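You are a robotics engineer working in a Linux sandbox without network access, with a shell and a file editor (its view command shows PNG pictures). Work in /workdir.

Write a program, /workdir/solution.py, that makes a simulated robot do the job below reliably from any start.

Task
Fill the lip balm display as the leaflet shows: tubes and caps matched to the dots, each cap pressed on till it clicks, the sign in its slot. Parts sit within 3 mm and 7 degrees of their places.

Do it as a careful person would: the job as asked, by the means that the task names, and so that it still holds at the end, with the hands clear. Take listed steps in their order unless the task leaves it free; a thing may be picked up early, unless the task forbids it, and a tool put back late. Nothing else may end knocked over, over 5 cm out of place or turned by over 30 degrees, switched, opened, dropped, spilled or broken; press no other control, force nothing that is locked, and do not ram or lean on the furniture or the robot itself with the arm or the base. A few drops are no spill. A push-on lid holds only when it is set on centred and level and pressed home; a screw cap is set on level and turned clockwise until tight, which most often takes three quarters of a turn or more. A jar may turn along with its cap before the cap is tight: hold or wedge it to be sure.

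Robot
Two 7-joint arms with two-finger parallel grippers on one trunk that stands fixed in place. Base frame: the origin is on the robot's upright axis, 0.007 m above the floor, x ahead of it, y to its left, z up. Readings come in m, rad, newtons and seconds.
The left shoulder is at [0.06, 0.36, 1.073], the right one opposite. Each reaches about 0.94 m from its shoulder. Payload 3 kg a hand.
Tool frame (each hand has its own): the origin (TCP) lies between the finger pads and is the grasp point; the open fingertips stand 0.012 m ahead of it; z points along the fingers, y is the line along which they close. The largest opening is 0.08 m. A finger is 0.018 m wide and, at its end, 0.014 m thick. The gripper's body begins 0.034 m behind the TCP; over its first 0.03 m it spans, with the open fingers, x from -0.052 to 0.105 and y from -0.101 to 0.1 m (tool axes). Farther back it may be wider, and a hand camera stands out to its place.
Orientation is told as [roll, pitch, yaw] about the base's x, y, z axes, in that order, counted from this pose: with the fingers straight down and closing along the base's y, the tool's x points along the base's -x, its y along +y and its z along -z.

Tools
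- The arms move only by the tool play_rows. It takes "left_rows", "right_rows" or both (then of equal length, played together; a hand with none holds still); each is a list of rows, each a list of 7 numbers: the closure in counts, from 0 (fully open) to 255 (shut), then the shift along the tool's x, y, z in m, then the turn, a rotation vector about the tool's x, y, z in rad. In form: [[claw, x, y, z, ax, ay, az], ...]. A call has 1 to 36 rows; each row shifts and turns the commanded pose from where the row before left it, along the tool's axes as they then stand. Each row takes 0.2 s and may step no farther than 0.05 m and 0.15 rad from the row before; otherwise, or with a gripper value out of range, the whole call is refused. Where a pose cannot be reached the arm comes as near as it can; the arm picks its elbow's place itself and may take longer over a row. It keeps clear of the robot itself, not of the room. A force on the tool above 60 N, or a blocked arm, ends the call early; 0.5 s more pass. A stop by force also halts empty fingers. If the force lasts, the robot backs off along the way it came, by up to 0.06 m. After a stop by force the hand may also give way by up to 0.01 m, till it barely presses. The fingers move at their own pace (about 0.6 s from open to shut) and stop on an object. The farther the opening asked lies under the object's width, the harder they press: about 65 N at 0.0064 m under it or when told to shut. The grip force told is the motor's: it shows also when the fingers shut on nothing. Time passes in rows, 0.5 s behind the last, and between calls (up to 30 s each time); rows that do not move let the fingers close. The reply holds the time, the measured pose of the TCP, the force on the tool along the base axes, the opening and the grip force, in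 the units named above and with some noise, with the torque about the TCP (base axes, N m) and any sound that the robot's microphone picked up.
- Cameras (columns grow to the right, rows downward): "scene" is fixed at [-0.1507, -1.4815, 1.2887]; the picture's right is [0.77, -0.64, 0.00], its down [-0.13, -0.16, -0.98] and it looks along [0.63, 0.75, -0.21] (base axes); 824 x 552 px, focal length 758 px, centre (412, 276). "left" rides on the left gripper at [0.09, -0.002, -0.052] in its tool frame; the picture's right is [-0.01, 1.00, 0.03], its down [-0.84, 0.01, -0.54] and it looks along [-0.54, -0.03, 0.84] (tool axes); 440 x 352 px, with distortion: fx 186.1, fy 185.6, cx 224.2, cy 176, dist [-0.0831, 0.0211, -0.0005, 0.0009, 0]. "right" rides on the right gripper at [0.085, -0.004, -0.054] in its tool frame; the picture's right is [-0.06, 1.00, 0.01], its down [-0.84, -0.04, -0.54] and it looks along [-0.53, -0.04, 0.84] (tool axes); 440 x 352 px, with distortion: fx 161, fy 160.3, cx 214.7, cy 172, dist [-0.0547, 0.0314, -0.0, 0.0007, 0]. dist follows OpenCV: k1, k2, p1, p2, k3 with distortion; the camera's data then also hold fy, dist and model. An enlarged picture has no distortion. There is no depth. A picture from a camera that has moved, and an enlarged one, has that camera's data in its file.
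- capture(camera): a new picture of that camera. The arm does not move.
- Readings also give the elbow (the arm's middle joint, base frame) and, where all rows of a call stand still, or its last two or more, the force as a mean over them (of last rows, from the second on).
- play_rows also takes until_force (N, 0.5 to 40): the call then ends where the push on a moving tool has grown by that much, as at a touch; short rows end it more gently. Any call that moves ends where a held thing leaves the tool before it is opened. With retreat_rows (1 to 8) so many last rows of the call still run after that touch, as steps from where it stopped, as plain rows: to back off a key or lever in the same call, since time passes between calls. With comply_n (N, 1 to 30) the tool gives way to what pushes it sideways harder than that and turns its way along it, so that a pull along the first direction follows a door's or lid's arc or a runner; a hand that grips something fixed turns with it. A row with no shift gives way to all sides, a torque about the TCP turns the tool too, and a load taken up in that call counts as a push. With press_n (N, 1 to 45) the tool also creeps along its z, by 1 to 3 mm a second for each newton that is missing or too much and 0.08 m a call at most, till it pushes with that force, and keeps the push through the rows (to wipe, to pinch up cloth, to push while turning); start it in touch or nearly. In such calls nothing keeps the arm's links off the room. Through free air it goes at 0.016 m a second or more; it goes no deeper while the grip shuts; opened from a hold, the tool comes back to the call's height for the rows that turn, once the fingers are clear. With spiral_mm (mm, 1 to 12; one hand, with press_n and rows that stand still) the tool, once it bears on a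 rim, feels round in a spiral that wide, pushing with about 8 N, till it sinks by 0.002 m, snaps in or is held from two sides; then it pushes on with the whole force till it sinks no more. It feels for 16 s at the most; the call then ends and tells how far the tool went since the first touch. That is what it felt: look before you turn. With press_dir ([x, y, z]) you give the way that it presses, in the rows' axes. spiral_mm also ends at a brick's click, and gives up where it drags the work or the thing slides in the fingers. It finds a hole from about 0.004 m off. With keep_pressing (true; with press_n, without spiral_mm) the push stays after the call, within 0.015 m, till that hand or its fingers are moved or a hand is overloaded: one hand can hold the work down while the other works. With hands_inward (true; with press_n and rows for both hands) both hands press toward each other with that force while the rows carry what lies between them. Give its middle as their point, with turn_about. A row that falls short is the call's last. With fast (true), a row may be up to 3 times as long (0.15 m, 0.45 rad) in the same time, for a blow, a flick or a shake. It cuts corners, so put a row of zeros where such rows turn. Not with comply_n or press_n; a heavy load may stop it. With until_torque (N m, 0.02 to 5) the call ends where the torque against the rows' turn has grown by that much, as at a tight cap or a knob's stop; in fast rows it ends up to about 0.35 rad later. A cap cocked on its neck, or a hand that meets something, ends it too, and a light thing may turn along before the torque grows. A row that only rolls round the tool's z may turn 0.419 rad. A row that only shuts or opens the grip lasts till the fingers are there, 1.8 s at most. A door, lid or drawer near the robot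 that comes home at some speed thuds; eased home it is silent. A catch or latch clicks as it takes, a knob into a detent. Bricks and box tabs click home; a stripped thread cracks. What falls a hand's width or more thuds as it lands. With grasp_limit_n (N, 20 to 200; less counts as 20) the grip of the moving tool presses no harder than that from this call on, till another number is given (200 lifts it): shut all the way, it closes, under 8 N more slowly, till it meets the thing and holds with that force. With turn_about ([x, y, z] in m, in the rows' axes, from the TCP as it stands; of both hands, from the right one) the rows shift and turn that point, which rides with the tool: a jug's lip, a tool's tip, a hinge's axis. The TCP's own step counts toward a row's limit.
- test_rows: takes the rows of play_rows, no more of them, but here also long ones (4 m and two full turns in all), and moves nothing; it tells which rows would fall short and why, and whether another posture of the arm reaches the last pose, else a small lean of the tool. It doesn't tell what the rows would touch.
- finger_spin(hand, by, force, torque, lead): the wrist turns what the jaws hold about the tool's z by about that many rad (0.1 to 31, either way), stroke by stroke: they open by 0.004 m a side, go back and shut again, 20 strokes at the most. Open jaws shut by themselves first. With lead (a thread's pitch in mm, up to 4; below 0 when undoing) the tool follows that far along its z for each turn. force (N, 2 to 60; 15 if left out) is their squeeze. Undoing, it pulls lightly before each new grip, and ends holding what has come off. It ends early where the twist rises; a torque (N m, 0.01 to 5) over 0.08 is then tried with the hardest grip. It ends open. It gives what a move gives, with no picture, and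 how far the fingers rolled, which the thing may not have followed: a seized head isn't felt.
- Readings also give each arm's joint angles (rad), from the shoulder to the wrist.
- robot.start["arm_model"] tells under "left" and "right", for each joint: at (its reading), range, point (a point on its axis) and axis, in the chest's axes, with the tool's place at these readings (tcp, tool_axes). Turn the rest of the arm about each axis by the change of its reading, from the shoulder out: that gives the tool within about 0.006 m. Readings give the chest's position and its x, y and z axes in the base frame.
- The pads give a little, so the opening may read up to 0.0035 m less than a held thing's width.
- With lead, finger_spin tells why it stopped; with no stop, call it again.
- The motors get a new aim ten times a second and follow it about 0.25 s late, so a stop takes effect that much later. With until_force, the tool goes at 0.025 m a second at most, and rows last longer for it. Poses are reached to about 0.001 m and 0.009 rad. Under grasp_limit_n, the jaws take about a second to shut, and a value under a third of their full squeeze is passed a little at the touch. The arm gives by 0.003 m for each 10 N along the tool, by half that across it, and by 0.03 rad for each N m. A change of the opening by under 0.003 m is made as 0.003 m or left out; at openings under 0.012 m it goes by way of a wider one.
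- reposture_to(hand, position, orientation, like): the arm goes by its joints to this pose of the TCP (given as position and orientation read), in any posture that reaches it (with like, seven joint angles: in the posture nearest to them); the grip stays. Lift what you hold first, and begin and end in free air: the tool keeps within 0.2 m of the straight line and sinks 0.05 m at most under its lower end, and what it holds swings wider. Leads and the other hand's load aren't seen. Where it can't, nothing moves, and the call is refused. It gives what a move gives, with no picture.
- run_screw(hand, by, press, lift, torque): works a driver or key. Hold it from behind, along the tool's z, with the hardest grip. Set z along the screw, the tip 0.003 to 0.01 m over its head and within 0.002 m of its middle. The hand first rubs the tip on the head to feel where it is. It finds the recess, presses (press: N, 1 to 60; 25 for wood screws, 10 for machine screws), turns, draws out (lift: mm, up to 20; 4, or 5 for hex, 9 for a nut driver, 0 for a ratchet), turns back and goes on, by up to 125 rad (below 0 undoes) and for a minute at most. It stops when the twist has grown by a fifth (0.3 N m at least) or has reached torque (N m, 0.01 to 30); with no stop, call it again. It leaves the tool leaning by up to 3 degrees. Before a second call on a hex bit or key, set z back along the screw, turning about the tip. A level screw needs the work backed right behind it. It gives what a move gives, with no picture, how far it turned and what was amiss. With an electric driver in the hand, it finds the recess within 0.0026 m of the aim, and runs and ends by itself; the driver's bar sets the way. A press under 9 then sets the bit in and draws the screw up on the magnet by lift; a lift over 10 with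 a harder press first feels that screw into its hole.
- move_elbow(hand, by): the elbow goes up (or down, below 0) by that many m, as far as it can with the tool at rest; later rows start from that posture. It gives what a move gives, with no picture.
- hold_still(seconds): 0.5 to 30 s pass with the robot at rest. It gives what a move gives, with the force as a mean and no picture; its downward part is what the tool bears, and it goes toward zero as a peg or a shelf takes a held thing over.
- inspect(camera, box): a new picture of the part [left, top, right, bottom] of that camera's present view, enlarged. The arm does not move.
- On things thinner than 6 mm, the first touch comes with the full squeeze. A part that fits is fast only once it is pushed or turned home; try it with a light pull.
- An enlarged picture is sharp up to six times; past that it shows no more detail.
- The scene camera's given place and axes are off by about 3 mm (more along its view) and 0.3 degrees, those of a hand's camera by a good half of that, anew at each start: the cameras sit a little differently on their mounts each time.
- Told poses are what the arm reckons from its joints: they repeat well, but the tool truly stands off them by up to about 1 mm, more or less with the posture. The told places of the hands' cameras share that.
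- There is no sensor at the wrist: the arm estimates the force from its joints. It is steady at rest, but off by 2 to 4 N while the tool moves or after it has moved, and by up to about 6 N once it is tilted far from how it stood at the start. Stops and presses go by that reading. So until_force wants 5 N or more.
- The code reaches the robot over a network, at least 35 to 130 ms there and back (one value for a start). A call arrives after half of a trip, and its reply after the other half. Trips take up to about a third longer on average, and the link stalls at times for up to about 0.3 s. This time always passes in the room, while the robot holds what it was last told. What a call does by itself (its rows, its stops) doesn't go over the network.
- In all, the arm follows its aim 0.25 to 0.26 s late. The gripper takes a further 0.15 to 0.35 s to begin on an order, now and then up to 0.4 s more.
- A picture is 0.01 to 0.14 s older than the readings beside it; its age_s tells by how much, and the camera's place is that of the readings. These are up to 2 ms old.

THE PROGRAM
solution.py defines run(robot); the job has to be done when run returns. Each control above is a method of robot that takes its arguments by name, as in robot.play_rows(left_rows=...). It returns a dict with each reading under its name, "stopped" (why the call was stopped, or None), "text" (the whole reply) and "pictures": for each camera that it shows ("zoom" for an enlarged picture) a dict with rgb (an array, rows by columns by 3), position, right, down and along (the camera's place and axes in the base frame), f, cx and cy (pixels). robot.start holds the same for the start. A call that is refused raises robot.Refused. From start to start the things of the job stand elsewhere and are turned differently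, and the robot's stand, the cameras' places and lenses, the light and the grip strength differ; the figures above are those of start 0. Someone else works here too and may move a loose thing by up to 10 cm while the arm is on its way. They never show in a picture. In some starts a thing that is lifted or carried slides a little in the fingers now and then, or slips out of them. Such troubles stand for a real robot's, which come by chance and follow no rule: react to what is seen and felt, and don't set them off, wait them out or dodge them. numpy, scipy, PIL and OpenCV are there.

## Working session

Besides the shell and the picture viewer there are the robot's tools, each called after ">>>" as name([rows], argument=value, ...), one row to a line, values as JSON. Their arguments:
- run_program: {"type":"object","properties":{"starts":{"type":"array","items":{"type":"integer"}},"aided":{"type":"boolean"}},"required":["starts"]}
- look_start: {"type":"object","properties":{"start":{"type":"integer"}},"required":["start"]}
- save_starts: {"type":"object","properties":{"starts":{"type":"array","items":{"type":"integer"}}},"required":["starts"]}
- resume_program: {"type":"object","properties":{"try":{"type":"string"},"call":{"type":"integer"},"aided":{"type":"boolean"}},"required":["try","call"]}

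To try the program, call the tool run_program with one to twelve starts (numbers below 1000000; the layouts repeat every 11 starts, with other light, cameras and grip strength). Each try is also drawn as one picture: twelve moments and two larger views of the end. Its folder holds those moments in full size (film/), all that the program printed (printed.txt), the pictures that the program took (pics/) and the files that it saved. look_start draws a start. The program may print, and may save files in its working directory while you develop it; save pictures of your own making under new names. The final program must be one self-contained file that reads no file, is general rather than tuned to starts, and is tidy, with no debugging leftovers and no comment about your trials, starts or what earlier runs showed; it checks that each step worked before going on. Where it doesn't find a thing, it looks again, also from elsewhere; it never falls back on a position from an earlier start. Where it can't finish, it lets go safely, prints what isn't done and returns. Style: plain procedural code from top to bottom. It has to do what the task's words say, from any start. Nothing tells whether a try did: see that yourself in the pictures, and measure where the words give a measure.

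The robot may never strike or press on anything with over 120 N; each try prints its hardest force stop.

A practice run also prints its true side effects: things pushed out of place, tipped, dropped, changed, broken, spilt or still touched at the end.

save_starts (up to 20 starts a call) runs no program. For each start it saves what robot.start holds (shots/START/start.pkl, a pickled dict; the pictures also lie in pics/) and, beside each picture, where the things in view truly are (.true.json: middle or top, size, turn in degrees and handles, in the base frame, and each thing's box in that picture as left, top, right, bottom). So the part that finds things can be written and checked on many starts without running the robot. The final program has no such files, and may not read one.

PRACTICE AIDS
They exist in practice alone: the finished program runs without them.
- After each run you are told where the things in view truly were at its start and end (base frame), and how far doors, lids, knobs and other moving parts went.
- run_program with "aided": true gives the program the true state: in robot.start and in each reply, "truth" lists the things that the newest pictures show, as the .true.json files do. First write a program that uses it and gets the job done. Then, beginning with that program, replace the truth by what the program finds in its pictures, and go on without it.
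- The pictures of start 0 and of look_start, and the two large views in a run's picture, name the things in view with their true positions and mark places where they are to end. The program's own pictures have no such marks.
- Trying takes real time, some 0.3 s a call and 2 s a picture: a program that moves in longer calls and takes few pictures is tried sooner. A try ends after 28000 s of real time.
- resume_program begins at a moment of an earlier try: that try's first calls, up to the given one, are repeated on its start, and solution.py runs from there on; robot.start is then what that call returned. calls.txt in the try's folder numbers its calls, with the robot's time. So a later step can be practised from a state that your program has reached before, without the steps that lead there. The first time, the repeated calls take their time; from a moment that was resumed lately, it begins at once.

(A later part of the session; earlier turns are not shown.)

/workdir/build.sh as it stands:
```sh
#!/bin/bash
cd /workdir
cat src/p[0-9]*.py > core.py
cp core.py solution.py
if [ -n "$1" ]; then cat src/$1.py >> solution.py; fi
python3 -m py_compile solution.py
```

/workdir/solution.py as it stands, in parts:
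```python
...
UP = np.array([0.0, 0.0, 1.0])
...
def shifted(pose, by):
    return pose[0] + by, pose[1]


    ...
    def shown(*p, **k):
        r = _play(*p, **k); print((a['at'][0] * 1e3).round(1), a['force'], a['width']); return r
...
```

>>> resume_program(try="056_start111", call=417)

```text
start 111: the program ran to its end; ended at 656 s after 6 calls; force stops 0; side effects: wj balm header is still touched; picture: runs/063_start111/film.png
truly, at the start (base frame, m): lip balm display stand middle [0.787, -0.039, 0.786], turned -98.0 degrees; open lip balm tube middle [0.794, 0.172, 0.789], turned 98.0 degrees; open lip balm tube middle [0.839, 0.158, 0.789], turned -33.0 degrees; open lip balm tube middle [0.757, 0.129, 0.789], turned 79.0 degrees; open lip balm tube middle [0.818, 0.133, 0.789], turned 124.0 degrees; open lip balm tube middle [0.829, 0.277, 0.789], turned -45.0 degrees; open lip balm tube middle [0.846, 0.187, 0.789], turned 54.0 degrees; open lip balm tube middle [0.782, 0.236, 0.789], turned -155.0 degrees; header sign middle [0.872, -0.28, 0.8], turned 86.0 degrees; lip balm cap middle [0.733, -0.292, 0.768], turned -12.0 degrees; lip balm cap middle [0.793, -0.263, 0.768], turned 147.0 degrees; lip balm cap middle [0.815, -0.284, 0.768], turned -39.0 degrees; lip balm cap middle [0.801, -0.331, 0.768], turned -44.0 degrees; lip balm cap middle [0.812, -0.215, 0.768], turned 47.0 degrees; lip balm cap middle [0.741, -0.205, 0.768], turned -52.0 degrees; lip balm cap middle [0.751, -0.338, 0.768], turned 105.0 degrees
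truly, at the end (base frame, m): lip balm display stand middle [0.786, -0.043, 0.786], turned -98.0 degrees; open lip balm tube middle [0.805, 0.018, 0.814], turned 128.0 degrees; open lip balm tube middle [0.799, -0.023, 0.814], turned -144.0 degrees; open lip balm tube middle [0.793, -0.065, 0.814], turned 99.0 degrees; open lip balm tube middle [0.787, -0.106, 0.814], turned 94.0 degrees; open lip balm tube middle [0.761, 0.003, 0.8], turned -5.0 degrees; open lip balm tube middle [0.754, -0.038, 0.8], turned 134.0 degrees; open lip balm tube middle [0.748, -0.079, 0.8], turned 126.0 degrees; header sign middle [0.863, -0.284, 0.821], turned 87.0 degrees; lip balm cap middle [0.805, 0.018, 0.84], turned -32.0 degrees; lip balm cap middle [0.799, -0.023, 0.84], turned -143.0 degrees; lip balm cap middle [0.793, -0.065, 0.84], turned 51.0 degrees; lip balm cap middle [0.787, -0.106, 0.84], turned -24.0 degrees; lip balm cap middle [0.761, 0.003, 0.826], turned 77.0 degrees; lip balm cap middle [0.754, -0.038, 0.826], turned -83.0 degrees; lip balm cap middle [0.748, -0.079, 0.826], turned 85.0 degrees
pinched [ 865.4 -328.6  838.5] [-4.6  0.7  2.4] 0.0038
[ 865.  -322.7  849.6] [-1.3  9.3 -9.9] 0.0038
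[ 858.4 -323.9  855.8] [-0.1  6.8 -6.3] 0.0038
[ 867.8 -326.3  851.5] [-6.8  1.6 -6.3] 0.0065
[ 860.7 -325.4  858.2] [-0.7  4.6 -2.8] 0.0041
[ 861.8 -328.4  853.7] [-5.6  5.6 -7.1] 0.0043
[ 855.4 -326.7  860.7] [-0.6  4.9 -6.7] 0.0024
free
```

>>> resume_program(try="053_start100", call=430)

```text
start 100: the program ran to its end; ended at 669 s after 1 calls; force stops 0; side effects: wj balm header is still touched; picture: runs/064_start100/film.png
truly, at the start (base frame, m): lip balm display stand middle [0.787, -0.039, 0.786], turned -98.0 degrees; open lip balm tube middle [0.794, 0.172, 0.789], turned 98.0 degrees; open lip balm tube middle [0.839, 0.158, 0.789], turned -33.0 degrees; open lip balm tube middle [0.757, 0.129, 0.789], turned 79.0 degrees; open lip balm tube middle [0.818, 0.133, 0.789], turned 124.0 degrees; open lip balm tube middle [0.829, 0.277, 0.789], turned -45.0 degrees; open lip balm tube middle [0.846, 0.187, 0.789], turned 54.0 degrees; open lip balm tube middle [0.782, 0.236, 0.789], turned -155.0 degrees; header sign middle [0.872, -0.28, 0.8], turned 86.0 degrees; lip balm cap middle [0.733, -0.292, 0.768], turned -12.0 degrees; lip balm cap middle [0.793, -0.263, 0.768], turned 147.0 degrees; lip balm cap middle [0.815, -0.284, 0.768], turned -39.0 degrees; lip balm cap middle [0.801, -0.331, 0.768], turned -44.0 degrees; lip balm cap middle [0.812, -0.215, 0.768], turned 47.0 degrees; lip balm cap middle [0.741, -0.205, 0.768], turned -52.0 degrees; lip balm cap middle [0.751, -0.338, 0.768], turned 105.0 degrees
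truly, at the end (base frame, m): lip balm display stand middle [0.792, -0.039, 0.786], turned -98.0 degrees; open lip balm tube middle [0.81, 0.021, 0.814], turned 119.0 degrees; open lip balm tube middle [0.804, -0.02, 0.814], turned -142.0 degrees; open lip balm tube middle [0.799, -0.061, 0.814], turned 100.0 degrees; open lip balm tube middle [0.793, -0.103, 0.814], turned 110.0 degrees; open lip balm tube middle [0.766, 0.006, 0.8], turned -5.0 degrees; open lip balm tube middle [0.76, -0.035, 0.8], turned 135.0 degrees; open lip balm tube middle [0.755, -0.076, 0.8], turned 116.0 degrees; header sign middle [0.879, -0.28, 0.82], turned 86.0 degrees; lip balm cap middle [0.81, 0.021, 0.84], turned -31.0 degrees; lip balm cap middle [0.804, -0.02, 0.84], turned -145.0 degrees; lip balm cap middle [0.799, -0.061, 0.84], turned 42.0 degrees; lip balm cap middle [0.793, -0.103, 0.84], turned -22.0 degrees; lip balm cap middle [0.766, 0.006, 0.826], turned 107.0 degrees; lip balm cap middle [0.76, -0.035, 0.826], turned -82.0 degrees; lip balm cap middle [0.755, -0.076, 0.826], turned 87.0 degrees
pinched [ 866.4 -329.2  828. ] [-5.3  0.   1.8] 0.0041
[ 868.2 -328.8  846.7] [ 1.  -1.3 -0.7] 0.0023
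free
```

```bash
cd /workdir && cat >> solution.py <<'EOF'
    shown(robot, a, [shifted(a['aim'], 0.04 * UP)], 0.026, still=2)
EOF
```

```text
(no output)
```

>>> resume_program(try="056_start111", call=417)

```text
start 111: the program ran to its end; ended at 657 s after 7 calls; force stops 0; side effects: wj balm header is still touched; picture: runs/065_start111/film.png
truly, at the start (base frame, m): lip balm display stand middle [0.787, -0.039, 0.786], turned -98.0 degrees; open lip balm tube middle [0.794, 0.172, 0.789], turned 98.0 degrees; open lip balm tube middle [0.839, 0.158, 0.789], turned -33.0 degrees; open lip balm tube middle [0.757, 0.129, 0.789], turned 79.0 degrees; open lip balm tube middle [0.818, 0.133, 0.789], turned 124.0 degrees; open lip balm tube middle [0.829, 0.277, 0.789], turned -45.0 degrees; open lip balm tube middle [0.846, 0.187, 0.789], turned 54.0 degrees; open lip balm tube middle [0.782, 0.236, 0.789], turned -155.0 degrees; header sign middle [0.872, -0.28, 0.8], turned 86.0 degrees; lip balm cap middle [0.733, -0.292, 0.768], turned -12.0 degrees; lip balm cap middle [0.793, -0.263, 0.768], turned 147.0 degrees; lip balm cap middle [0.815, -0.284, 0.768], turned -39.0 degrees; lip balm cap middle [0.801, -0.331, 0.768], turned -44.0 degrees; lip balm cap middle [0.812, -0.215, 0.768], turned 47.0 degrees; lip balm cap middle [0.741, -0.205, 0.768], turned -52.0 degrees; lip balm cap middle [0.751, -0.338, 0.768], turned 105.0 degrees
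truly, at the end (base frame, m): lip balm display stand middle [0.786, -0.043, 0.786], turned -98.0 degrees; open lip balm tube middle [0.805, 0.018, 0.814], turned 127.0 degrees; open lip balm tube middle [0.799, -0.023, 0.814], turned -144.0 degrees; open lip balm tube middle [0.793, -0.065, 0.814], turned 99.0 degrees; open lip balm tube middle [0.787, -0.106, 0.814], turned 94.0 degrees; open lip balm tube middle [0.761, 0.003, 0.8], turned -5.0 degrees; open lip balm tube middle [0.754, -0.038, 0.8], turned 134.0 degrees; open lip balm tube middle [0.748, -0.079, 0.8], turned 126.0 degrees; header sign middle [0.864, -0.287, 0.866], turned 86.0 degrees; lip balm cap middle [0.805, 0.018, 0.84], turned -32.0 degrees; lip balm cap middle [0.799, -0.023, 0.84], turned -143.0 degrees; lip balm cap middle [0.793, -0.065, 0.84], turned 51.0 degrees; lip balm cap middle [0.787, -0.106, 0.84], turned -24.0 degrees; lip balm cap middle [0.761, 0.003, 0.826], turned 77.0 degrees; lip balm cap middle [0.754, -0.038, 0.826], turned -83.0 degrees; lip balm cap middle [0.748, -0.079, 0.826], turned 85.0 degrees
pinched [ 865.4 -328.6  838.5] [-4.6  0.7  2.4] 0.0038
[ 865.  -322.7  849.6] [-1.3  9.3 -9.9] 0.0038
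[ 858.4 -323.9  855.8] [-0.1  6.8 -6.3] 0.0038
[ 867.8 -326.3  851.5] [-6.8  1.6 -6.3] 0.0065
[ 860.7 -325.4  858.2] [-0.7  4.6 -2.8] 0.0041
[ 861.8 -328.4  853.7] [-5.6  5.6 -7.1] 0.0043
[ 855.4 -326.7  860.7] [-0.6  4.9 -6.7] 0.0024
free
[ 855.3 -330.1  905.1] [ 1.1  1.9 -0.7] 0.0024
```

```bash
cd /workdir && ./build.sh && awk 'length>120' solution.py | wc -l && wc -l solution.py && grep -n -i -E "debug|shim|truth|pickle|open\(" solution.py; cp solution.py plain_D.py; diff plain_C.py plain_D.py; python3 -c "import ast;ast.parse(open('solution.py').read())"; tail -30 solution.py
```

```text
0
2339 solution.py
45a46,48
> # The sines of the viewing angles over which the sign's whole face shows, and under which not even its stripe does.
> FACE_ON, EDGE_ON = 0.3, 0.035
> 
775a779,783
> def squareness(view, pose):
>     """How squarely the sign's top is seen at this pose, from 0 for edge on to 1 for face on."""
>     return abs(unit(view["eye"] - placed(pose, (0, 0, SIGN_HEIGHT))) @ pose[1][:, 0])
> 
> 
777,778c785
<     """Whether the sign at this pose is seen from far enough round to show its green stripe."""
<     return abs(unit(view["eye"] - placed(pose, (0, 0, SIGN_HEIGHT))) @ pose[1][:, 0]) > 0.3
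---
>     return squareness(view, pose) > FACE_ON
781,782c788,789
< def sign_outline(pose, view, face_on):
<     """The sign's green stripe and its other edges, or, seen edge on, the sides of its bright top."""
---
> def sign_outline(pose, view, square):
>     """The sign's green stripe and its other edges, or, edge on, its bright top and what shows of the stripe."""
785,787d791
<     if not face_on:
<         return [line(*placed(pose, [(face, 3 - half, top), (face, half - 3, top)]), face * x, "light", 30)
<                 for face in (-SIGN_THICKNESS / 2, SIGN_THICKNESS / 2)]
788a793,798
>     if square <= FACE_ON:
>         edges = [(side * SIGN_THICKNESS / 2, top, side * x, "light", 30) for side in (-1, 1)]
>         if square > EDGE_ON:
>             edges.append((face, low, -z, "stripe", 20))
>         return [line(*placed(pose, [(across, 3 - half, level), (across, half - 3, level)]), *rest)
>                 for across, level, *rest in edges]
806c816
<     return sign_outline(pose, view, shows_face(view, first_guess)) if kind == "sign" else stand_outline(pose)
---
>     return sign_outline(pose, view, squareness(view, first_guess)) if kind == "sign" else stand_outline(pose)
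1584c1594,1596
<     seen, share = fit_resting([view], thing, pose, 0.005)
---
>     # The sign is seen edge on from here, so a single fit could catch on its lettering.
>     starts = [shifted(pose, off * MM * pose[1][:, 0]) for off in ((0, 2.5, -2.5, 5, -5) if thing == SIGN else (0,))]
>     seen, share = max((fit_resting([view], thing, start, 0.005) for start in starts), key=lambda each: each[1])
1586c1598
<     if share > 0.4:
---
>     if share > 0.35:
1893a1906,1907
>     # A leaning pinch presses the sign's foot against the holder's wall, till the hand moves the way that it leans.
>     leaning = -np.sign(pinch[1][:, 2] @ backward) * backward
1896,1898c1910,1913
<         play(robot, arm, [start, shifted(start, 0.018 * UP)], 0.004, still=2)
<         if arm["width"] < 3.2 * MM and arm["at"][0][2] > pinch[0][2] + 0.014:
<             return
---
>         for path in ([start, shifted(start, 0.018 * UP)], [shifted(start, 0.023 * UP + 0.008 * leaning)]):
>             play(robot, arm, path, 0.004, still=2)
>             if arm["width"] < 3.2 * MM and arm["at"][0][2] > path[-1][0][2] - 0.004:
>                 return
1937c1952
<         numbers, share, _ = fit_outline([view], lambda n, _: sign_outline(adjusted(start, n), view, True),
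---
>         numbers, share, _ = fit_outline([view], lambda n, _: sign_outline(adjusted(start, n), view, 1.0),
    start_arms(robot)
    fewest_left, stages, troubles = np.inf, 0, 0
    while stages < 40 and troubles < 10:
        try:
            if not world["surveyed"]:
                for arm in arms.values():
                    if not arm["camera_shift"].any() and not arm["held"]:
                        calibrate_camera(robot, arm)
                survey(robot)
            if not unfinished():
                break
            work_on(robot, unfinished()[0])
        except (RuntimeError, robot.Refused) as trouble:
            print("Trouble:", trouble)
            world["surveyed"], troubles = False, troubles + 1
            draw_back(robot)
        stages += 1
        if sum(map(len, unfinished())) < fewest_left:
            fewest_left, stages, troubles = sum(map(len, unfinished())), 0, 0
    for arm in arms.values():
        try:
            if arm["held"] == SIGN:
                stand_sign_down(robot, arm)
            elif arm["held"]:
                set_down(robot, arm)
        except (RuntimeError, robot.Refused) as trouble:
            print("Trouble while setting down:", trouble)
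    draw_back(robot)
    missing = [named(thing) for step in unfinished() for thing in step]
    print("Not done: " + ", ".join(missing) if missing else "The display is filled.")
```

>>> run_program(starts=[113,114,115,116,117,118,119,120,121,122,123])

```text
start 113: the program ran to its end; ended at 635 s after 406 calls; force stops 0; side effects: none; picture: runs/066_start113/film.png
truly, at the start (base frame, m): lip balm display stand middle [0.766, 0.146, 0.768], turned -104.0 degrees; open lip balm tube middle [0.812, 0.296, 0.77], turned -9.0 degrees; open lip balm tube middle [0.797, 0.347, 0.77], turned -14.0 degrees; open lip balm tube middle [0.758, 0.278, 0.77], turned -57.0 degrees; open lip balm tube middle [0.796, 0.375, 0.77], turned 63.0 degrees; open lip balm tube middle [0.716, 0.386, 0.77], turned -31.0 degrees; open lip balm tube middle [0.73, 0.329, 0.77], turned 132.0 degrees; open lip balm tube middle [0.793, 0.423, 0.77], turned -102.0 degrees; header sign middle [0.866, -0.1, 0.781], turned 105.0 degrees; lip balm cap middle [0.749, -0.086, 0.75], turned -110.0 degrees; lip balm cap middle [0.838, -0.077, 0.75], turned 151.0 degrees; lip balm cap middle [0.827, -0.111, 0.75], turned -169.0 degrees; lip balm cap middle [0.825, -0.032, 0.75], turned -74.0 degrees; lip balm cap middle [0.755, -0.155, 0.75], turned 165.0 degrees; lip balm cap middle [0.83, -0.149, 0.75], turned 38.0 degrees; lip balm cap middle [0.742, -0.056, 0.75], turned 103.0 degrees
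truly, at the end (base frame, m): lip balm display stand middle [0.767, 0.146, 0.768], turned -104.0 degrees; open lip balm tube middle [0.79, 0.202, 0.795], turned 11.0 degrees; open lip balm tube middle [0.781, 0.164, 0.795], turned 6.0 degrees; open lip balm tube middle [0.77, 0.124, 0.795], turned -67.0 degrees; open lip balm tube middle [0.761, 0.085, 0.795], turned 43.0 degrees; open lip balm tube middle [0.746, 0.192, 0.781], turned -1.0 degrees; open lip balm tube middle [0.737, 0.153, 0.781], turned -168.0 degrees; open lip balm tube middle [0.726, 0.114, 0.781], turned -53.0 degrees; header sign middle [0.81, 0.135, 0.819], turned 76.0 degrees; lip balm cap middle [0.79, 0.202, 0.821], turned -108.0 degrees; lip balm cap middle [0.781, 0.164, 0.821], turned -180.0 degrees; lip balm cap middle [0.77, 0.124, 0.821], turned -168.0 degrees; lip balm cap middle [0.761, 0.085, 0.821], turned -52.0 degrees; lip balm cap middle [0.746, 0.192, 0.807], turned -135.0 degrees; lip balm cap middle [0.737, 0.153, 0.807], turned 14.0 degrees; lip balm cap middle [0.726, 0.114, 0.807], turned 165.0 degrees
The display is filled.

start 114: the program ran to its end; ended at 575 s after 394 calls; force stops 0; side effects: none; picture: runs/066_start114/film.png
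truly, at the start (base frame, m): lip balm display stand middle [0.789, -0.059, 0.768], turned -88.0 degrees; open lip balm tube middle [0.775, 0.138, 0.77], turned 13.0 degrees; open lip balm tube middle [0.836, 0.194, 0.77], turned -87.0 degrees; open lip balm tube middle [0.835, 0.128, 0.77], turned 104.0 degrees; open lip balm tube middle [0.791, 0.224, 0.77], turned 121.0 degrees; open lip balm tube middle [0.826, 0.099, 0.77], turned -141.0 degrees; open lip balm tube middle [0.846, 0.243, 0.77], turned 126.0 degrees; open lip balm tube middle [0.747, 0.11, 0.77], turned 33.0 degrees; header sign middle [0.851, -0.303, 0.781], turned 84.0 degrees; lip balm cap middle [0.784, -0.276, 0.75], turned 54.0 degrees; lip balm cap middle [0.774, -0.344, 0.75], turned -77.0 degrees; lip balm cap middle [0.73, -0.301, 0.75], turned -96.0 degrees; lip balm cap middle [0.737, -0.222, 0.75], turned -64.0 degrees; lip balm cap middle [0.724, -0.357, 0.75], turned 82.0 degrees; lip balm cap middle [0.783, -0.385, 0.75], turned 115.0 degrees; lip balm cap middle [0.807, -0.226, 0.75], turned 74.0 degrees
truly, at the end (base frame, m): lip balm display stand middle [0.789, -0.059, 0.768], turned -88.0 degrees; open lip balm tube middle [0.795, 0.002, 0.795], turned -17.0 degrees; open lip balm tube middle [0.797, -0.039, 0.795], turned -148.0 degrees; open lip balm tube middle [0.799, -0.079, 0.795], turned 144.0 degrees; open lip balm tube middle [0.801, -0.12, 0.795], turned 141.0 degrees; open lip balm tube middle [0.756, -0.019, 0.781], turned -92.0 degrees; open lip balm tube middle [0.757, -0.06, 0.781], turned 113.0 degrees; open lip balm tube middle [0.759, -0.101, 0.781], turned 40.0 degrees; header sign middle [0.833, -0.057, 0.819], turned 92.0 degrees; lip balm cap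 middle [0.795, 0.002, 0.821], turned 84.0 degrees; lip balm cap middle [0.797, -0.039, 0.821], turned 4.0 degrees; lip balm cap middle [0.799, -0.079, 0.821], turned -95.0 degrees; lip balm cap middle [0.801, -0.12, 0.821], turned -76.0 degrees; lip balm cap middle [0.756, -0.019, 0.807], turned 32.0 degrees; lip balm cap middle [0.757, -0.06, 0.808], turned 115.0 degrees; lip balm cap middle [0.759, -0.101, 0.807], turned 103.0 degrees
The display is filled.

start 115: the program ran to its end; ended at 604 s after 406 calls; force stops 0; side effects: none; picture: runs/066_start115/film.png
truly, at the start (base frame, m): lip balm display stand middle [0.806, 0.038, 0.778], turned -108.0 degrees; open lip balm tube middle [0.803, 0.223, 0.781], turned 99.0 degrees; open lip balm tube middle [0.753, 0.185, 0.781], turned -32.0 degrees; open lip balm tube middle [0.806, 0.336, 0.781], turned 117.0 degrees; open lip balm tube middle [0.824, 0.18, 0.781], turned 97.0 degrees; open lip balm tube middle [0.745, 0.255, 0.781], turned 178.0 degrees; open lip balm tube middle [0.826, 0.277, 0.781], turned -143.0 degrees; open lip balm tube middle [0.766, 0.303, 0.781], turned -157.0 degrees; header sign middle [0.865, -0.219, 0.792], turned 90.0 degrees; lip balm cap middle [0.793, -0.163, 0.76], turned -117.0 degrees; lip balm cap middle [0.821, -0.142, 0.76], turned 30.0 degrees; lip balm cap middle [0.801, -0.25, 0.76], turned -165.0 degrees; lip balm cap middle [0.746, -0.151, 0.76], turned -77.0 degrees; lip balm cap middle [0.727, -0.203, 0.76], turned -132.0 degrees; lip balm cap middle [0.82, -0.297, 0.76], turned 11.0 degrees; lip balm cap middle [0.756, -0.264, 0.76], turned -61.0 degrees
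truly, at the end (base frame, m): lip balm display stand middle [0.81, 0.038, 0.778], turned -108.0 degrees; open lip balm tube middle [0.838, 0.094, 0.806], turned 100.0 degrees; open lip balm tube middle [0.825, 0.055, 0.806], turned -42.0 degrees; open lip balm tube middle [0.813, 0.016, 0.806], turned 108.0 degrees; open lip balm tube middle [0.8, -0.023, 0.806], turned 137.0 degrees; open lip balm tube middle [0.792, 0.087, 0.792], turned -141.0 degrees; open lip balm tube middle [0.78, 0.049, 0.792], turned -82.0 degrees; open lip balm tube middle [0.766, 0.009, 0.792], turned -96.0 degrees; header sign middle [0.853, 0.025, 0.83], turned 72.0 degrees; lip balm cap middle [0.838, 0.094, 0.832], turned -10.0 degrees; lip balm cap middle [0.825, 0.055, 0.832], turned 109.0 degrees; lip balm cap middle [0.813, 0.016, 0.832], turned -155.0 degrees; lip balm cap middle [0.8, -0.023, 0.832], turned -105.0 degrees; lip balm cap middle [0.792, 0.087, 0.818], turned -172.0 degrees; lip balm cap middle [0.78, 0.049, 0.818], turned -24.0 degrees; lip balm cap middle [0.766, 0.009, 0.818], turned -90.0 degrees
The display is filled.

start 116: the program ran to its end; ended at 799 s after 472 calls; force stops 0; side effects: none; picture: runs/066_start116/film.png
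truly, at the start (base frame, m): lip balm display stand middle [0.785, 0.104, 0.767], turned -103.0 degrees; open lip balm tube middle [0.808, 0.308, 0.77], turned -42.0 degrees; open lip balm tube middle [0.805, 0.412, 0.77], turned 148.0 degrees; open lip balm tube middle [0.729, 0.369, 0.77], turned 146.0 degrees; open lip balm tube middle [0.801, 0.278, 0.77], turned -171.0 degrees; open lip balm tube middle [0.73, 0.318, 0.77], turned -125.0 degrees; open lip balm tube middle [0.734, 0.42, 0.77], turned -43.0 degrees; open lip balm tube middle [0.775, 0.385, 0.77], turned 174.0 degrees; header sign middle [0.887, -0.112, 0.781], turned 93.0 degrees; lip balm cap middle [0.825, -0.069, 0.748], turned -64.0 degrees; lip balm cap middle [0.753, -0.18, 0.748], turned -54.0 degrees; lip balm cap middle [0.779, -0.103, 0.748], turned 154.0 degrees; lip balm cap middle [0.803, -0.04, 0.748], turned 104.0 degrees; lip balm cap middle [0.751, -0.061, 0.748], turned 144.0 degrees; lip balm cap middle [0.812, -0.178, 0.748], turned -101.0 degrees; lip balm cap middle [0.806, -0.125, 0.748], turned -167.0 degrees
truly, at the end (base frame, m): lip balm display stand middle [0.785, 0.104, 0.767], turned -103.0 degrees; open lip balm tube middle [0.808, 0.164, 0.796], turned 19.0 degrees; open lip balm tube middle [0.799, 0.122, 0.796], turned 111.0 degrees; open lip balm tube middle [0.79, 0.081, 0.796], turned 96.0 degrees; open lip balm tube middle [0.78, 0.041, 0.796], turned 179.0 degrees; open lip balm tube middle [0.763, 0.153, 0.781], turned 95.0 degrees; open lip balm tube middle [0.753, 0.112, 0.781], turned 7.0 degrees; open lip balm tube middle [0.744, 0.071, 0.781], turned -126.0 degrees; header sign middle [0.83, 0.095, 0.821], turned 77.0 degrees; lip balm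 cap middle [0.808, 0.164, 0.823], turned 84.0 degrees; lip balm cap middle [0.799, 0.122, 0.823], turned 53.0 degrees; lip balm cap middle [0.79, 0.081, 0.823], turned -155.0 degrees; lip balm cap middle [0.78, 0.041, 0.823], turned 124.0 degrees; lip balm cap middle [0.763, 0.153, 0.808], turned 84.0 degrees; lip balm cap middle [0.753, 0.112, 0.808], turned -132.0 degrees; lip balm cap middle [0.744, 0.071, 0.808], turned 173.0 degrees
Trouble: the orange tube is no longer between the fingers
The display is filled.

start 117: the program ran to its end; ended at 618 s after 410 calls; force stops 0; side effects: none; picture: runs/066_start117/film.png
truly, at the start (base frame, m): lip balm display stand middle [0.779, -0.002, 0.771], turned -77.0 degrees; open lip balm tube middle [0.77, 0.301, 0.773], turned 19.0 degrees; open lip balm tube middle [0.832, 0.223, 0.773], turned 135.0 degrees; open lip balm tube middle [0.816, 0.263, 0.773], turned -124.0 degrees; open lip balm tube middle [0.769, 0.25, 0.773], turned -51.0 degrees; open lip balm tube middle [0.763, 0.222, 0.773], turned 151.0 degrees; open lip balm tube middle [0.83, 0.172, 0.773], turned 88.0 degrees; open lip balm tube middle [0.817, 0.306, 0.773], turned 150.0 degrees; header sign middle [0.881, -0.231, 0.785], turned 88.0 degrees; lip balm cap middle [0.725, -0.225, 0.752], turned -6.0 degrees; lip balm cap middle [0.723, -0.276, 0.752], turned -68.0 degrees; lip balm cap middle [0.75, -0.15, 0.752], turned -78.0 degrees; lip balm cap middle [0.796, -0.292, 0.752], turned 21.0 degrees; lip balm cap middle [0.813, -0.269, 0.752], turned 102.0 degrees; lip balm cap middle [0.806, -0.15, 0.752], turned -61.0 degrees; lip balm cap middle [0.8, -0.19, 0.752], turned -128.0 degrees
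truly, at the end (base frame, m): lip balm display stand middle [0.779, -0.002, 0.771], turned -77.0 degrees; open lip balm tube middle [0.774, 0.064, 0.8], turned 50.0 degrees; open lip balm tube middle [0.784, 0.021, 0.8], turned 164.0 degrees; open lip balm tube middle [0.794, -0.02, 0.8], turned -66.0 degrees; open lip balm tube middle [0.803, -0.062, 0.8], turned 8.0 degrees; open lip balm tube middle [0.737, 0.032, 0.785], turned 39.0 degrees; open lip balm tube middle [0.747, -0.009, 0.785], turned 78.0 degrees; open lip balm tube middle [0.757, -0.051, 0.785], turned 110.0 degrees; header sign middle [0.825, 0.008, 0.825], turned 103.0 degrees; lip balm cap middle [0.774, 0.064, 0.827], turned -6.0 degrees; lip balm cap middle [0.784, 0.021, 0.827], turned -44.0 degrees; lip balm cap middle [0.794, -0.02, 0.827], turned -80.0 degrees; lip balm cap middle [0.803, -0.062, 0.827], turned 30.0 degrees; lip balm cap middle [0.737, 0.032, 0.812], turned 74.0 degrees; lip balm cap middle [0.747, -0.009, 0.812], turned -130.0 degrees; lip balm cap middle [0.757, -0.051, 0.812], turned -108.0 degrees
The display is filled.

start 118: the program ran to its end; ended at 621 s after 407 calls; force stops 0; side effects: none; picture: runs/066_start118/film.png
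truly, at the start (base frame, m): lip balm display stand middle [0.806, 0.076, 0.766], turned -69.0 degrees; open lip balm tube middle [0.74, 0.222, 0.769], turned -2.0 degrees; open lip balm tube middle [0.805, 0.33, 0.769], turned -77.0 degrees; open lip balm tube middle [0.769, 0.251, 0.769], turned 163.0 degrees; open lip balm tube middle [0.813, 0.268, 0.769], turned 147.0 degrees; open lip balm tube middle [0.8, 0.209, 0.769], turned 143.0 degrees; open lip balm tube middle [0.82, 0.298, 0.769], turned -81.0 degrees; open lip balm tube middle [0.778, 0.302, 0.769], turned -102.0 degrees; header sign middle [0.904, -0.166, 0.78], turned 93.0 degrees; lip balm cap middle [0.761, -0.209, 0.748], turned 176.0 degrees; lip balm cap middle [0.819, -0.113, 0.748], turned 91.0 degrees; lip balm cap middle [0.837, -0.269, 0.748], turned 179.0 degrees; lip balm cap middle [0.802, -0.195, 0.748], turned -119.0 degrees; lip balm cap middle [0.75, -0.17, 0.748], turned -117.0 degrees; lip balm cap middle [0.823, -0.169, 0.748], turned -154.0 degrees; lip balm cap middle [0.754, -0.133, 0.748], turned 101.0 degrees
truly, at the end (base frame, m): lip balm display stand middle [0.806, 0.076, 0.766], turned -69.0 degrees; open lip balm tube middle [0.792, 0.136, 0.794], turned 98.0 degrees; open lip balm tube middle [0.807, 0.099, 0.794], turned -8.0 degrees; open lip balm tube middle [0.821, 0.061, 0.794], turned 133.0 degrees; open lip balm tube middle [0.836, 0.023, 0.794], turned -153.0 degrees; open lip balm tube middle [0.762, 0.103, 0.78], turned 43.0 degrees; open lip balm tube middle [0.777, 0.064, 0.78], turned -66.0 degrees; open lip balm tube middle [0.792, 0.027, 0.78], turned -162.0 degrees; header sign middle [0.847, 0.093, 0.818], turned 111.0 degrees; lip balm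 cap middle [0.792, 0.136, 0.819], turned -124.0 degrees; lip balm cap middle [0.807, 0.099, 0.819], turned -160.0 degrees; lip balm cap middle [0.821, 0.061, 0.819], turned 159.0 degrees; lip balm cap middle [0.836, 0.023, 0.819], turned -149.0 degrees; lip balm cap middle [0.762, 0.103, 0.806], turned -160.0 degrees; lip balm cap middle [0.777, 0.064, 0.806], turned -136.0 degrees; lip balm cap middle [0.792, 0.027, 0.806], turned 101.0 degrees
The display is filled.

start 119: the program ran to its end; ended at 583 s after 386 calls; force stops 0; side effects: none; picture: runs/066_start119/film.png
truly, at the start (base frame, m): lip balm display stand middle [0.779, -0.052, 0.782], turned -107.0 degrees; open lip balm tube middle [0.823, 0.117, 0.785], turned 73.0 degrees; open lip balm tube middle [0.763, 0.122, 0.785], turned 154.0 degrees; open lip balm tube middle [0.835, 0.266, 0.785], turned 154.0 degrees; open lip balm tube middle [0.813, 0.24, 0.785], turned -121.0 degrees; open lip balm tube middle [0.767, 0.267, 0.785], turned 63.0 degrees; open lip balm tube middle [0.767, 0.196, 0.785], turned -86.0 degrees; open lip balm tube middle [0.839, 0.15, 0.785], turned -178.0 degrees; header sign middle [0.838, -0.284, 0.796], turned 80.0 degrees; lip balm cap middle [0.707, -0.257, 0.763], turned -56.0 degrees; lip balm cap middle [0.796, -0.34, 0.763], turned -27.0 degrees; lip balm cap middle [0.727, -0.3, 0.763], turned -110.0 degrees; lip balm cap middle [0.777, -0.196, 0.763], turned -134.0 degrees; lip balm cap middle [0.798, -0.259, 0.763], turned 153.0 degrees; lip balm cap middle [0.766, -0.301, 0.763], turned 96.0 degrees; lip balm cap middle [0.722, -0.204, 0.763], turned -75.0 degrees
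truly, at the end (base frame, m): lip balm display stand middle [0.779, -0.052, 0.782], turned -107.0 degrees; open lip balm tube middle [0.807, 0.005, 0.811], turned 13.0 degrees; open lip balm tube middle [0.795, -0.034, 0.811], turned 154.0 degrees; open lip balm tube middle [0.782, -0.075, 0.811], turned 54.0 degrees; open lip balm tube middle [0.77, -0.115, 0.811], turned -140.0 degrees; open lip balm tube middle [0.76, -0.003, 0.796], turned 93.0 degrees; open lip balm tube middle [0.748, -0.043, 0.796], turned -16.0 degrees; open lip balm tube middle [0.736, -0.083, 0.796], turned -128.0 degrees; header sign middle [0.825, -0.066, 0.836], turned 73.0 degrees; lip balm cap middle [0.807, 0.005, 0.837], turned -96.0 degrees; lip balm cap middle [0.795, -0.034, 0.837], turned 32.0 degrees; lip balm cap middle [0.782, -0.075, 0.837], turned -81.0 degrees; lip balm cap middle [0.77, -0.115, 0.837], turned -14.0 degrees; lip balm cap middle [0.76, -0.003, 0.823], turned 143.0 degrees; lip balm cap middle [0.748, -0.043, 0.823], turned 87.0 degrees; lip balm cap middle [0.736, -0.083, 0.823], turned -115.0 degrees
The display is filled.

start 120: the program ran to its end; ended at 578 s after 394 calls; force stops 0; side effects: none; picture: runs/066_start120/film.png
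truly, at the start (base frame, m): lip balm display stand middle [0.777, 0.019, 0.777], turned -93.0 degrees; open lip balm tube middle [0.769, 0.311, 0.779], turned -154.0 degrees; open lip balm tube middle [0.834, 0.335, 0.779], turned 172.0 degrees; open lip balm tube middle [0.822, 0.212, 0.779], turned 94.0 degrees; open lip balm tube middle [0.747, 0.257, 0.779], turned -43.0 degrees; open lip balm tube middle [0.744, 0.222, 0.779], turned -17.0 degrees; open lip balm tube middle [0.831, 0.26, 0.779], turned -1.0 degrees; open lip balm tube middle [0.806, 0.181, 0.779], turned -158.0 degrees; header sign middle [0.897, -0.224, 0.791], turned 91.0 degrees; lip balm cap middle [0.802, -0.211, 0.757], turned 132.0 degrees; lip balm cap middle [0.738, -0.256, 0.757], turned -71.0 degrees; lip balm cap middle [0.802, -0.267, 0.757], turned 45.0 degrees; lip balm cap middle [0.733, -0.165, 0.757], turned 13.0 degrees; lip balm cap middle [0.808, -0.296, 0.757], turned 85.0 degrees; lip balm cap middle [0.801, -0.166, 0.757], turned -36.0 degrees; lip balm cap middle [0.747, -0.214, 0.757], turned -36.0 degrees
truly, at the end (base frame, m): lip balm display stand middle [0.777, 0.019, 0.777], turned -93.0 degrees; open lip balm tube middle [0.791, 0.083, 0.806], turned -123.0 degrees; open lip balm tube middle [0.789, 0.041, 0.806], turned 173.0 degrees; open lip balm tube middle [0.786, -0.003, 0.806], turned 134.0 degrees; open lip balm tube middle [0.784, -0.047, 0.806], turned -33.0 degrees; open lip balm tube middle [0.746, 0.064, 0.791], turned -137.0 degrees; open lip balm tube middle [0.743, 0.02, 0.791], turned 69.0 degrees; open lip balm tube middle [0.742, -0.023, 0.791], turned 152.0 degrees; header sign middle [0.826, 0.016, 0.832], turned 87.0 degrees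; lip balm cap middle [0.791, 0.083, 0.834], turned 122.0 degrees; lip balm cap middle [0.789, 0.041, 0.834], turned -81.0 degrees; lip balm cap middle [0.786, -0.003, 0.834], turned 166.0 degrees; lip balm cap middle [0.784, -0.047, 0.834], turned 3.0 degrees; lip balm cap middle [0.746, 0.064, 0.819], turned 65.0 degrees; lip balm cap middle [0.743, 0.02, 0.819], turned -45.0 degrees; lip balm cap middle [0.742, -0.023, 0.819], turned -65.0 degrees
The display is filled.

start 121: the program ran to its end; ended at 594 s after 400 calls; force stops 0; side effects: none; picture: runs/066_start121/film.png
truly, at the start (base frame, m): lip balm display stand middle [0.767, -0.03, 0.771], turned -112.0 degrees; open lip balm tube middle [0.774, 0.243, 0.773], turned -137.0 degrees; open lip balm tube middle [0.762, 0.142, 0.773], turned -21.0 degrees; open lip balm tube middle [0.752, 0.208, 0.773], turned -92.0 degrees; open lip balm tube middle [0.822, 0.182, 0.773], turned -41.0 degrees; open lip balm tube middle [0.851, 0.2, 0.773], turned 37.0 degrees; open lip balm tube middle [0.821, 0.139, 0.773], turned 179.0 degrees; open lip balm tube middle [0.846, 0.29, 0.773], turned -151.0 degrees; header sign middle [0.831, -0.288, 0.785], turned 85.0 degrees; lip balm cap middle [0.778, -0.325, 0.752], turned -119.0 degrees; lip balm cap middle [0.763, -0.206, 0.752], turned -35.0 degrees; lip balm cap middle [0.713, -0.217, 0.752], turned 14.0 degrees; lip balm cap middle [0.74, -0.354, 0.752], turned -17.0 degrees; lip balm cap middle [0.777, -0.242, 0.752], turned 148.0 degrees; lip balm cap middle [0.698, -0.308, 0.752], turned -150.0 degrees; lip balm cap middle [0.693, -0.27, 0.752], turned -51.0 degrees
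truly, at the end (base frame, m): lip balm display stand middle [0.767, -0.029, 0.771], turned -112.0 degrees; open lip balm tube middle [0.801, 0.027, 0.8], turned -88.0 degrees; open lip balm tube middle [0.784, -0.013, 0.8], turned -60.0 degrees; open lip balm tube middle [0.768, -0.052, 0.8], turned -103.0 degrees; open lip balm tube middle [0.752, -0.092, 0.8], turned -160.0 degrees; open lip balm tube middle [0.753, 0.023, 0.785], turned 27.0 degrees; open lip balm tube middle [0.736, -0.016, 0.785], turned -120.0 degrees; open lip balm tube middle [0.721, -0.056, 0.785], turned -100.0 degrees; header sign middle [0.81, -0.048, 0.825], turned 68.0 degrees; lip balm cap middle [0.801, 0.027, 0.827], turned -118.0 degrees; lip balm cap middle [0.784, -0.013, 0.827], turned 39.0 degrees; lip balm cap middle [0.768, -0.052, 0.827], turned 22.0 degrees; lip balm cap middle [0.752, -0.092, 0.827], turned 3.0 degrees; lip balm cap middle [0.753, 0.023, 0.812], turned 157.0 degrees; lip balm cap middle [0.736, -0.016, 0.812], turned 161.0 degrees; lip balm cap middle [0.721, -0.056, 0.812], turned -90.0 degrees
The display is filled.

start 122: the program ran to its end; ended at 599 s after 398 calls; force stops 0; side effects: none; picture: runs/066_start122/film.png
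truly, at the start (base frame, m): lip balm display stand middle [0.787, -0.038, 0.786], turned -98.0 degrees; open lip balm tube middle [0.794, 0.173, 0.789], turned 98.0 degrees; open lip balm tube middle [0.839, 0.159, 0.789], turned -33.0 degrees; open lip balm tube middle [0.757, 0.13, 0.789], turned 79.0 degrees; open lip balm tube middle [0.818, 0.133, 0.789], turned 124.0 degrees; open lip balm tube middle [0.829, 0.278, 0.789], turned -45.0 degrees; open lip balm tube middle [0.846, 0.188, 0.789], turned 54.0 degrees; open lip balm tube middle [0.782, 0.236, 0.789], turned -155.0 degrees; header sign middle [0.872, -0.28, 0.8], turned 86.0 degrees; lip balm cap middle [0.733, -0.292, 0.768], turned -12.0 degrees; lip balm cap middle [0.793, -0.263, 0.768], turned 147.0 degrees; lip balm cap middle [0.815, -0.284, 0.768], turned -39.0 degrees; lip balm cap middle [0.801, -0.33, 0.768], turned -44.0 degrees; lip balm cap middle [0.812, -0.215, 0.768], turned 47.0 degrees; lip balm cap middle [0.741, -0.205, 0.768], turned -52.0 degrees; lip balm cap middle [0.751, -0.337, 0.768], turned 105.0 degrees
truly, at the end (base frame, m): lip balm display stand middle [0.79, -0.039, 0.786], turned -98.0 degrees; open lip balm tube middle [0.808, 0.022, 0.814], turned 129.0 degrees; open lip balm tube middle [0.802, -0.019, 0.814], turned -141.0 degrees; open lip balm tube middle [0.797, -0.06, 0.814], turned 100.0 degrees; open lip balm tube middle [0.791, -0.101, 0.814], turned 114.0 degrees; open lip balm tube middle [0.764, 0.007, 0.8], turned -5.0 degrees; open lip balm tube middle [0.759, -0.034, 0.8], turned 135.0 degrees; open lip balm tube middle [0.753, -0.075, 0.8], turned 125.0 degrees; header sign middle [0.834, -0.044, 0.839], turned 82.0 degrees; lip balm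 cap middle [0.808, 0.022, 0.84], turned -34.0 degrees; lip balm cap middle [0.802, -0.019, 0.84], turned -154.0 degrees; lip balm cap middle [0.797, -0.06, 0.84], turned 41.0 degrees; lip balm cap middle [0.791, -0.101, 0.84], turned -23.0 degrees; lip balm cap middle [0.764, 0.007, 0.826], turned 76.0 degrees; lip balm cap middle [0.759, -0.034, 0.826], turned -81.0 degrees; lip balm cap middle [0.753, -0.075, 0.826], turned 85.0 degrees
The display is filled.

start 123: the program ran to its end; ended at 612 s after 422 calls; force stops 0; side effects: none; picture: runs/066_start123/film.png
truly, at the start (base frame, m): lip balm display stand middle [0.781, -0.066, 0.779], turned -86.0 degrees; open lip balm tube middle [0.83, 0.206, 0.781], turned 36.0 degrees; open lip balm tube middle [0.777, 0.201, 0.781], turned 22.0 degrees; open lip balm tube middle [0.752, 0.128, 0.781], turned -92.0 degrees; open lip balm tube middle [0.762, 0.245, 0.781], turned 90.0 degrees; open lip balm tube middle [0.836, 0.166, 0.781], turned -56.0 degrees; open lip balm tube middle [0.872, 0.232, 0.781], turned 47.0 degrees; open lip balm tube middle [0.841, 0.094, 0.781], turned 68.0 degrees; header sign middle [0.871, -0.317, 0.793], turned 85.0 degrees; lip balm cap middle [0.804, -0.244, 0.759], turned -143.0 degrees; lip balm cap middle [0.784, -0.379, 0.759], turned 60.0 degrees; lip balm cap middle [0.734, -0.291, 0.759], turned 77.0 degrees; lip balm cap middle [0.789, -0.289, 0.759], turned 2.0 degrees; lip balm cap middle [0.762, -0.337, 0.759], turned 62.0 degrees; lip balm cap middle [0.76, -0.252, 0.759], turned 116.0 degrees; lip balm cap middle [0.813, -0.33, 0.759], turned -159.0 degrees
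truly, at the end (base frame, m): lip balm display stand middle [0.781, -0.066, 0.779], turned -86.0 degrees; open lip balm tube middle [0.787, 0.001, 0.808], turned -44.0 degrees; open lip balm tube middle [0.79, -0.043, 0.808], turned 31.0 degrees; open lip balm tube middle [0.793, -0.086, 0.808], turned -92.0 degrees; open lip balm tube middle [0.796, -0.131, 0.808], turned 30.0 degrees; open lip balm tube middle [0.745, -0.024, 0.793], turned -26.0 degrees; open lip balm tube middle [0.748, -0.067, 0.793], turned 47.0 degrees; open lip balm tube middle [0.751, -0.111, 0.793], turned 149.0 degrees; header sign middle [0.826, -0.064, 0.834], turned 94.0 degrees; lip balm cap middle [0.787, 0.001, 0.836], turned -103.0 degrees; lip balm cap middle [0.79, -0.043, 0.836], turned 112.0 degrees; lip balm cap middle [0.793, -0.086, 0.836], turned 94.0 degrees; lip balm cap middle [0.796, -0.131, 0.836], turned 73.0 degrees; lip balm cap middle [0.745, -0.024, 0.821], turned 32.0 degrees; lip balm cap middle [0.748, -0.067, 0.821], turned 109.0 degrees; lip balm cap middle [0.751, -0.111, 0.821], turned -139.0 degrees
The display is filled.
```

```bash
cd /workdir && cat lastpics.py; echo ------; cat troublepics.py; echo -----; python3 lastpics.py 066; python3 troublepics.py 066; ls -la v/last_066* v/trouble_066*; for d in runs/066_*; do echo $d; cat $d/printed.txt; done; ls runs/066_start116 runs/066_start116/film; ls runs/066_start116/pics | wc -l
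```

```text
import sys,glob,cv2,numpy as np
run=sys.argv[1]
ims=[]
for d in sorted(glob.glob(f'runs/{run}_start*'),key=lambda s:int(s.split('start')[1])):
    p=sorted(glob.glob(d+'/pics/*zoom*.png'),key=lambda s:int(s.split('/')[-1].split('_')[0]))[-1]
    im=cv2.resize(cv2.imread(p),(440,352)); cv2.putText(im,d.split('_')[1],(5,20),0,0.7,(0,0,255),2); ims.append(im)
while len(ims)%4: ims.append(np.zeros_like(ims[0]))
cv2.imwrite(f'v/last_{run}.png',np.vstack([np.hstack(ims[i:i+4]) for i in range(0,len(ims),4)]))
------
import sys,glob,cv2,numpy as np
run=sys.argv[1]
ims=[]
for d in sorted(glob.glob(f'runs/{run}_start*'),key=lambda s:int(s.split('start')[1])):
    calls=[l.split() for l in open(d+'/calls.txt')]
    pics=sorted(glob.glob(d+'/pics/*zoom*.png'),key=lambda s:int(s.split('/')[-1].split('_')[0]))
    ins=[i for i,c in enumerate(calls) if c[3]=='inspect']
    assert len(ins)==len(pics),(len(ins),len(pics))
    S=set(ins)
    triple=[any(all(j+k in S for k in range(3)) for j in (i-2,i-1,i)) for i in ins]
    for n in range(15,len(ins)):
        if triple[n] and not triple[n-1]:
            for m in (n-2,n-1):
                im=cv2.resize(cv2.imread(pics[m]),(330,264)); cv2.putText(im,f"{d.split('start')[1]} #{m} c{ins[m]+1} {calls[ins[m]][1]}s",(5,20),0,0.6,(0,0,255),2); ims.append(im)
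            print(d,n-1,pics[n-1],calls[ins[n-1]])
while len(ims)%6: ims.append(np.zeros_like(ims[0]))
cv2.imwrite(f'v/trouble_{run}.png',np.vstack([np.hstack(ims[i:i+6]) for i in range(0,len(ims),6)]))
-----
runs/066_start116 20 runs/066_start116/pics/053_zoom.png ['44', '64.2', 's', 'inspect']
-rw-r--r-- 1 agent agent 2343884 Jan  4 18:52 v/last_066.png
-rw-r--r-- 1 agent agent  187959 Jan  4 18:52 v/trouble_066.png
runs/066_start113
The display is filled.
runs/066_start114
The display is filled.
runs/066_start115
The display is filled.
runs/066_start116
Trouble: the orange tube is no longer between the fingers
The display is filled.
runs/066_start117
The display is filled.
runs/066_start118
The display is filled.
runs/066_start119
The display is filled.
runs/066_start120
The display is filled.
runs/066_start121
The display is filled.
runs/066_start122
The display is filled.
runs/066_start123
The display is filled.
runs/066_start116:
calls.txt
film
film.png
pics
printed.txt
solution.py

runs/066_start116/film:
00_0s.png
01_30s.png
02_67s.png
03_92s.png
04_122s.png
05_175s.png
06_226s.png
07_337s.png
08_420s.png
09_523s.png
10_720s.png
11_799s.png
248
```

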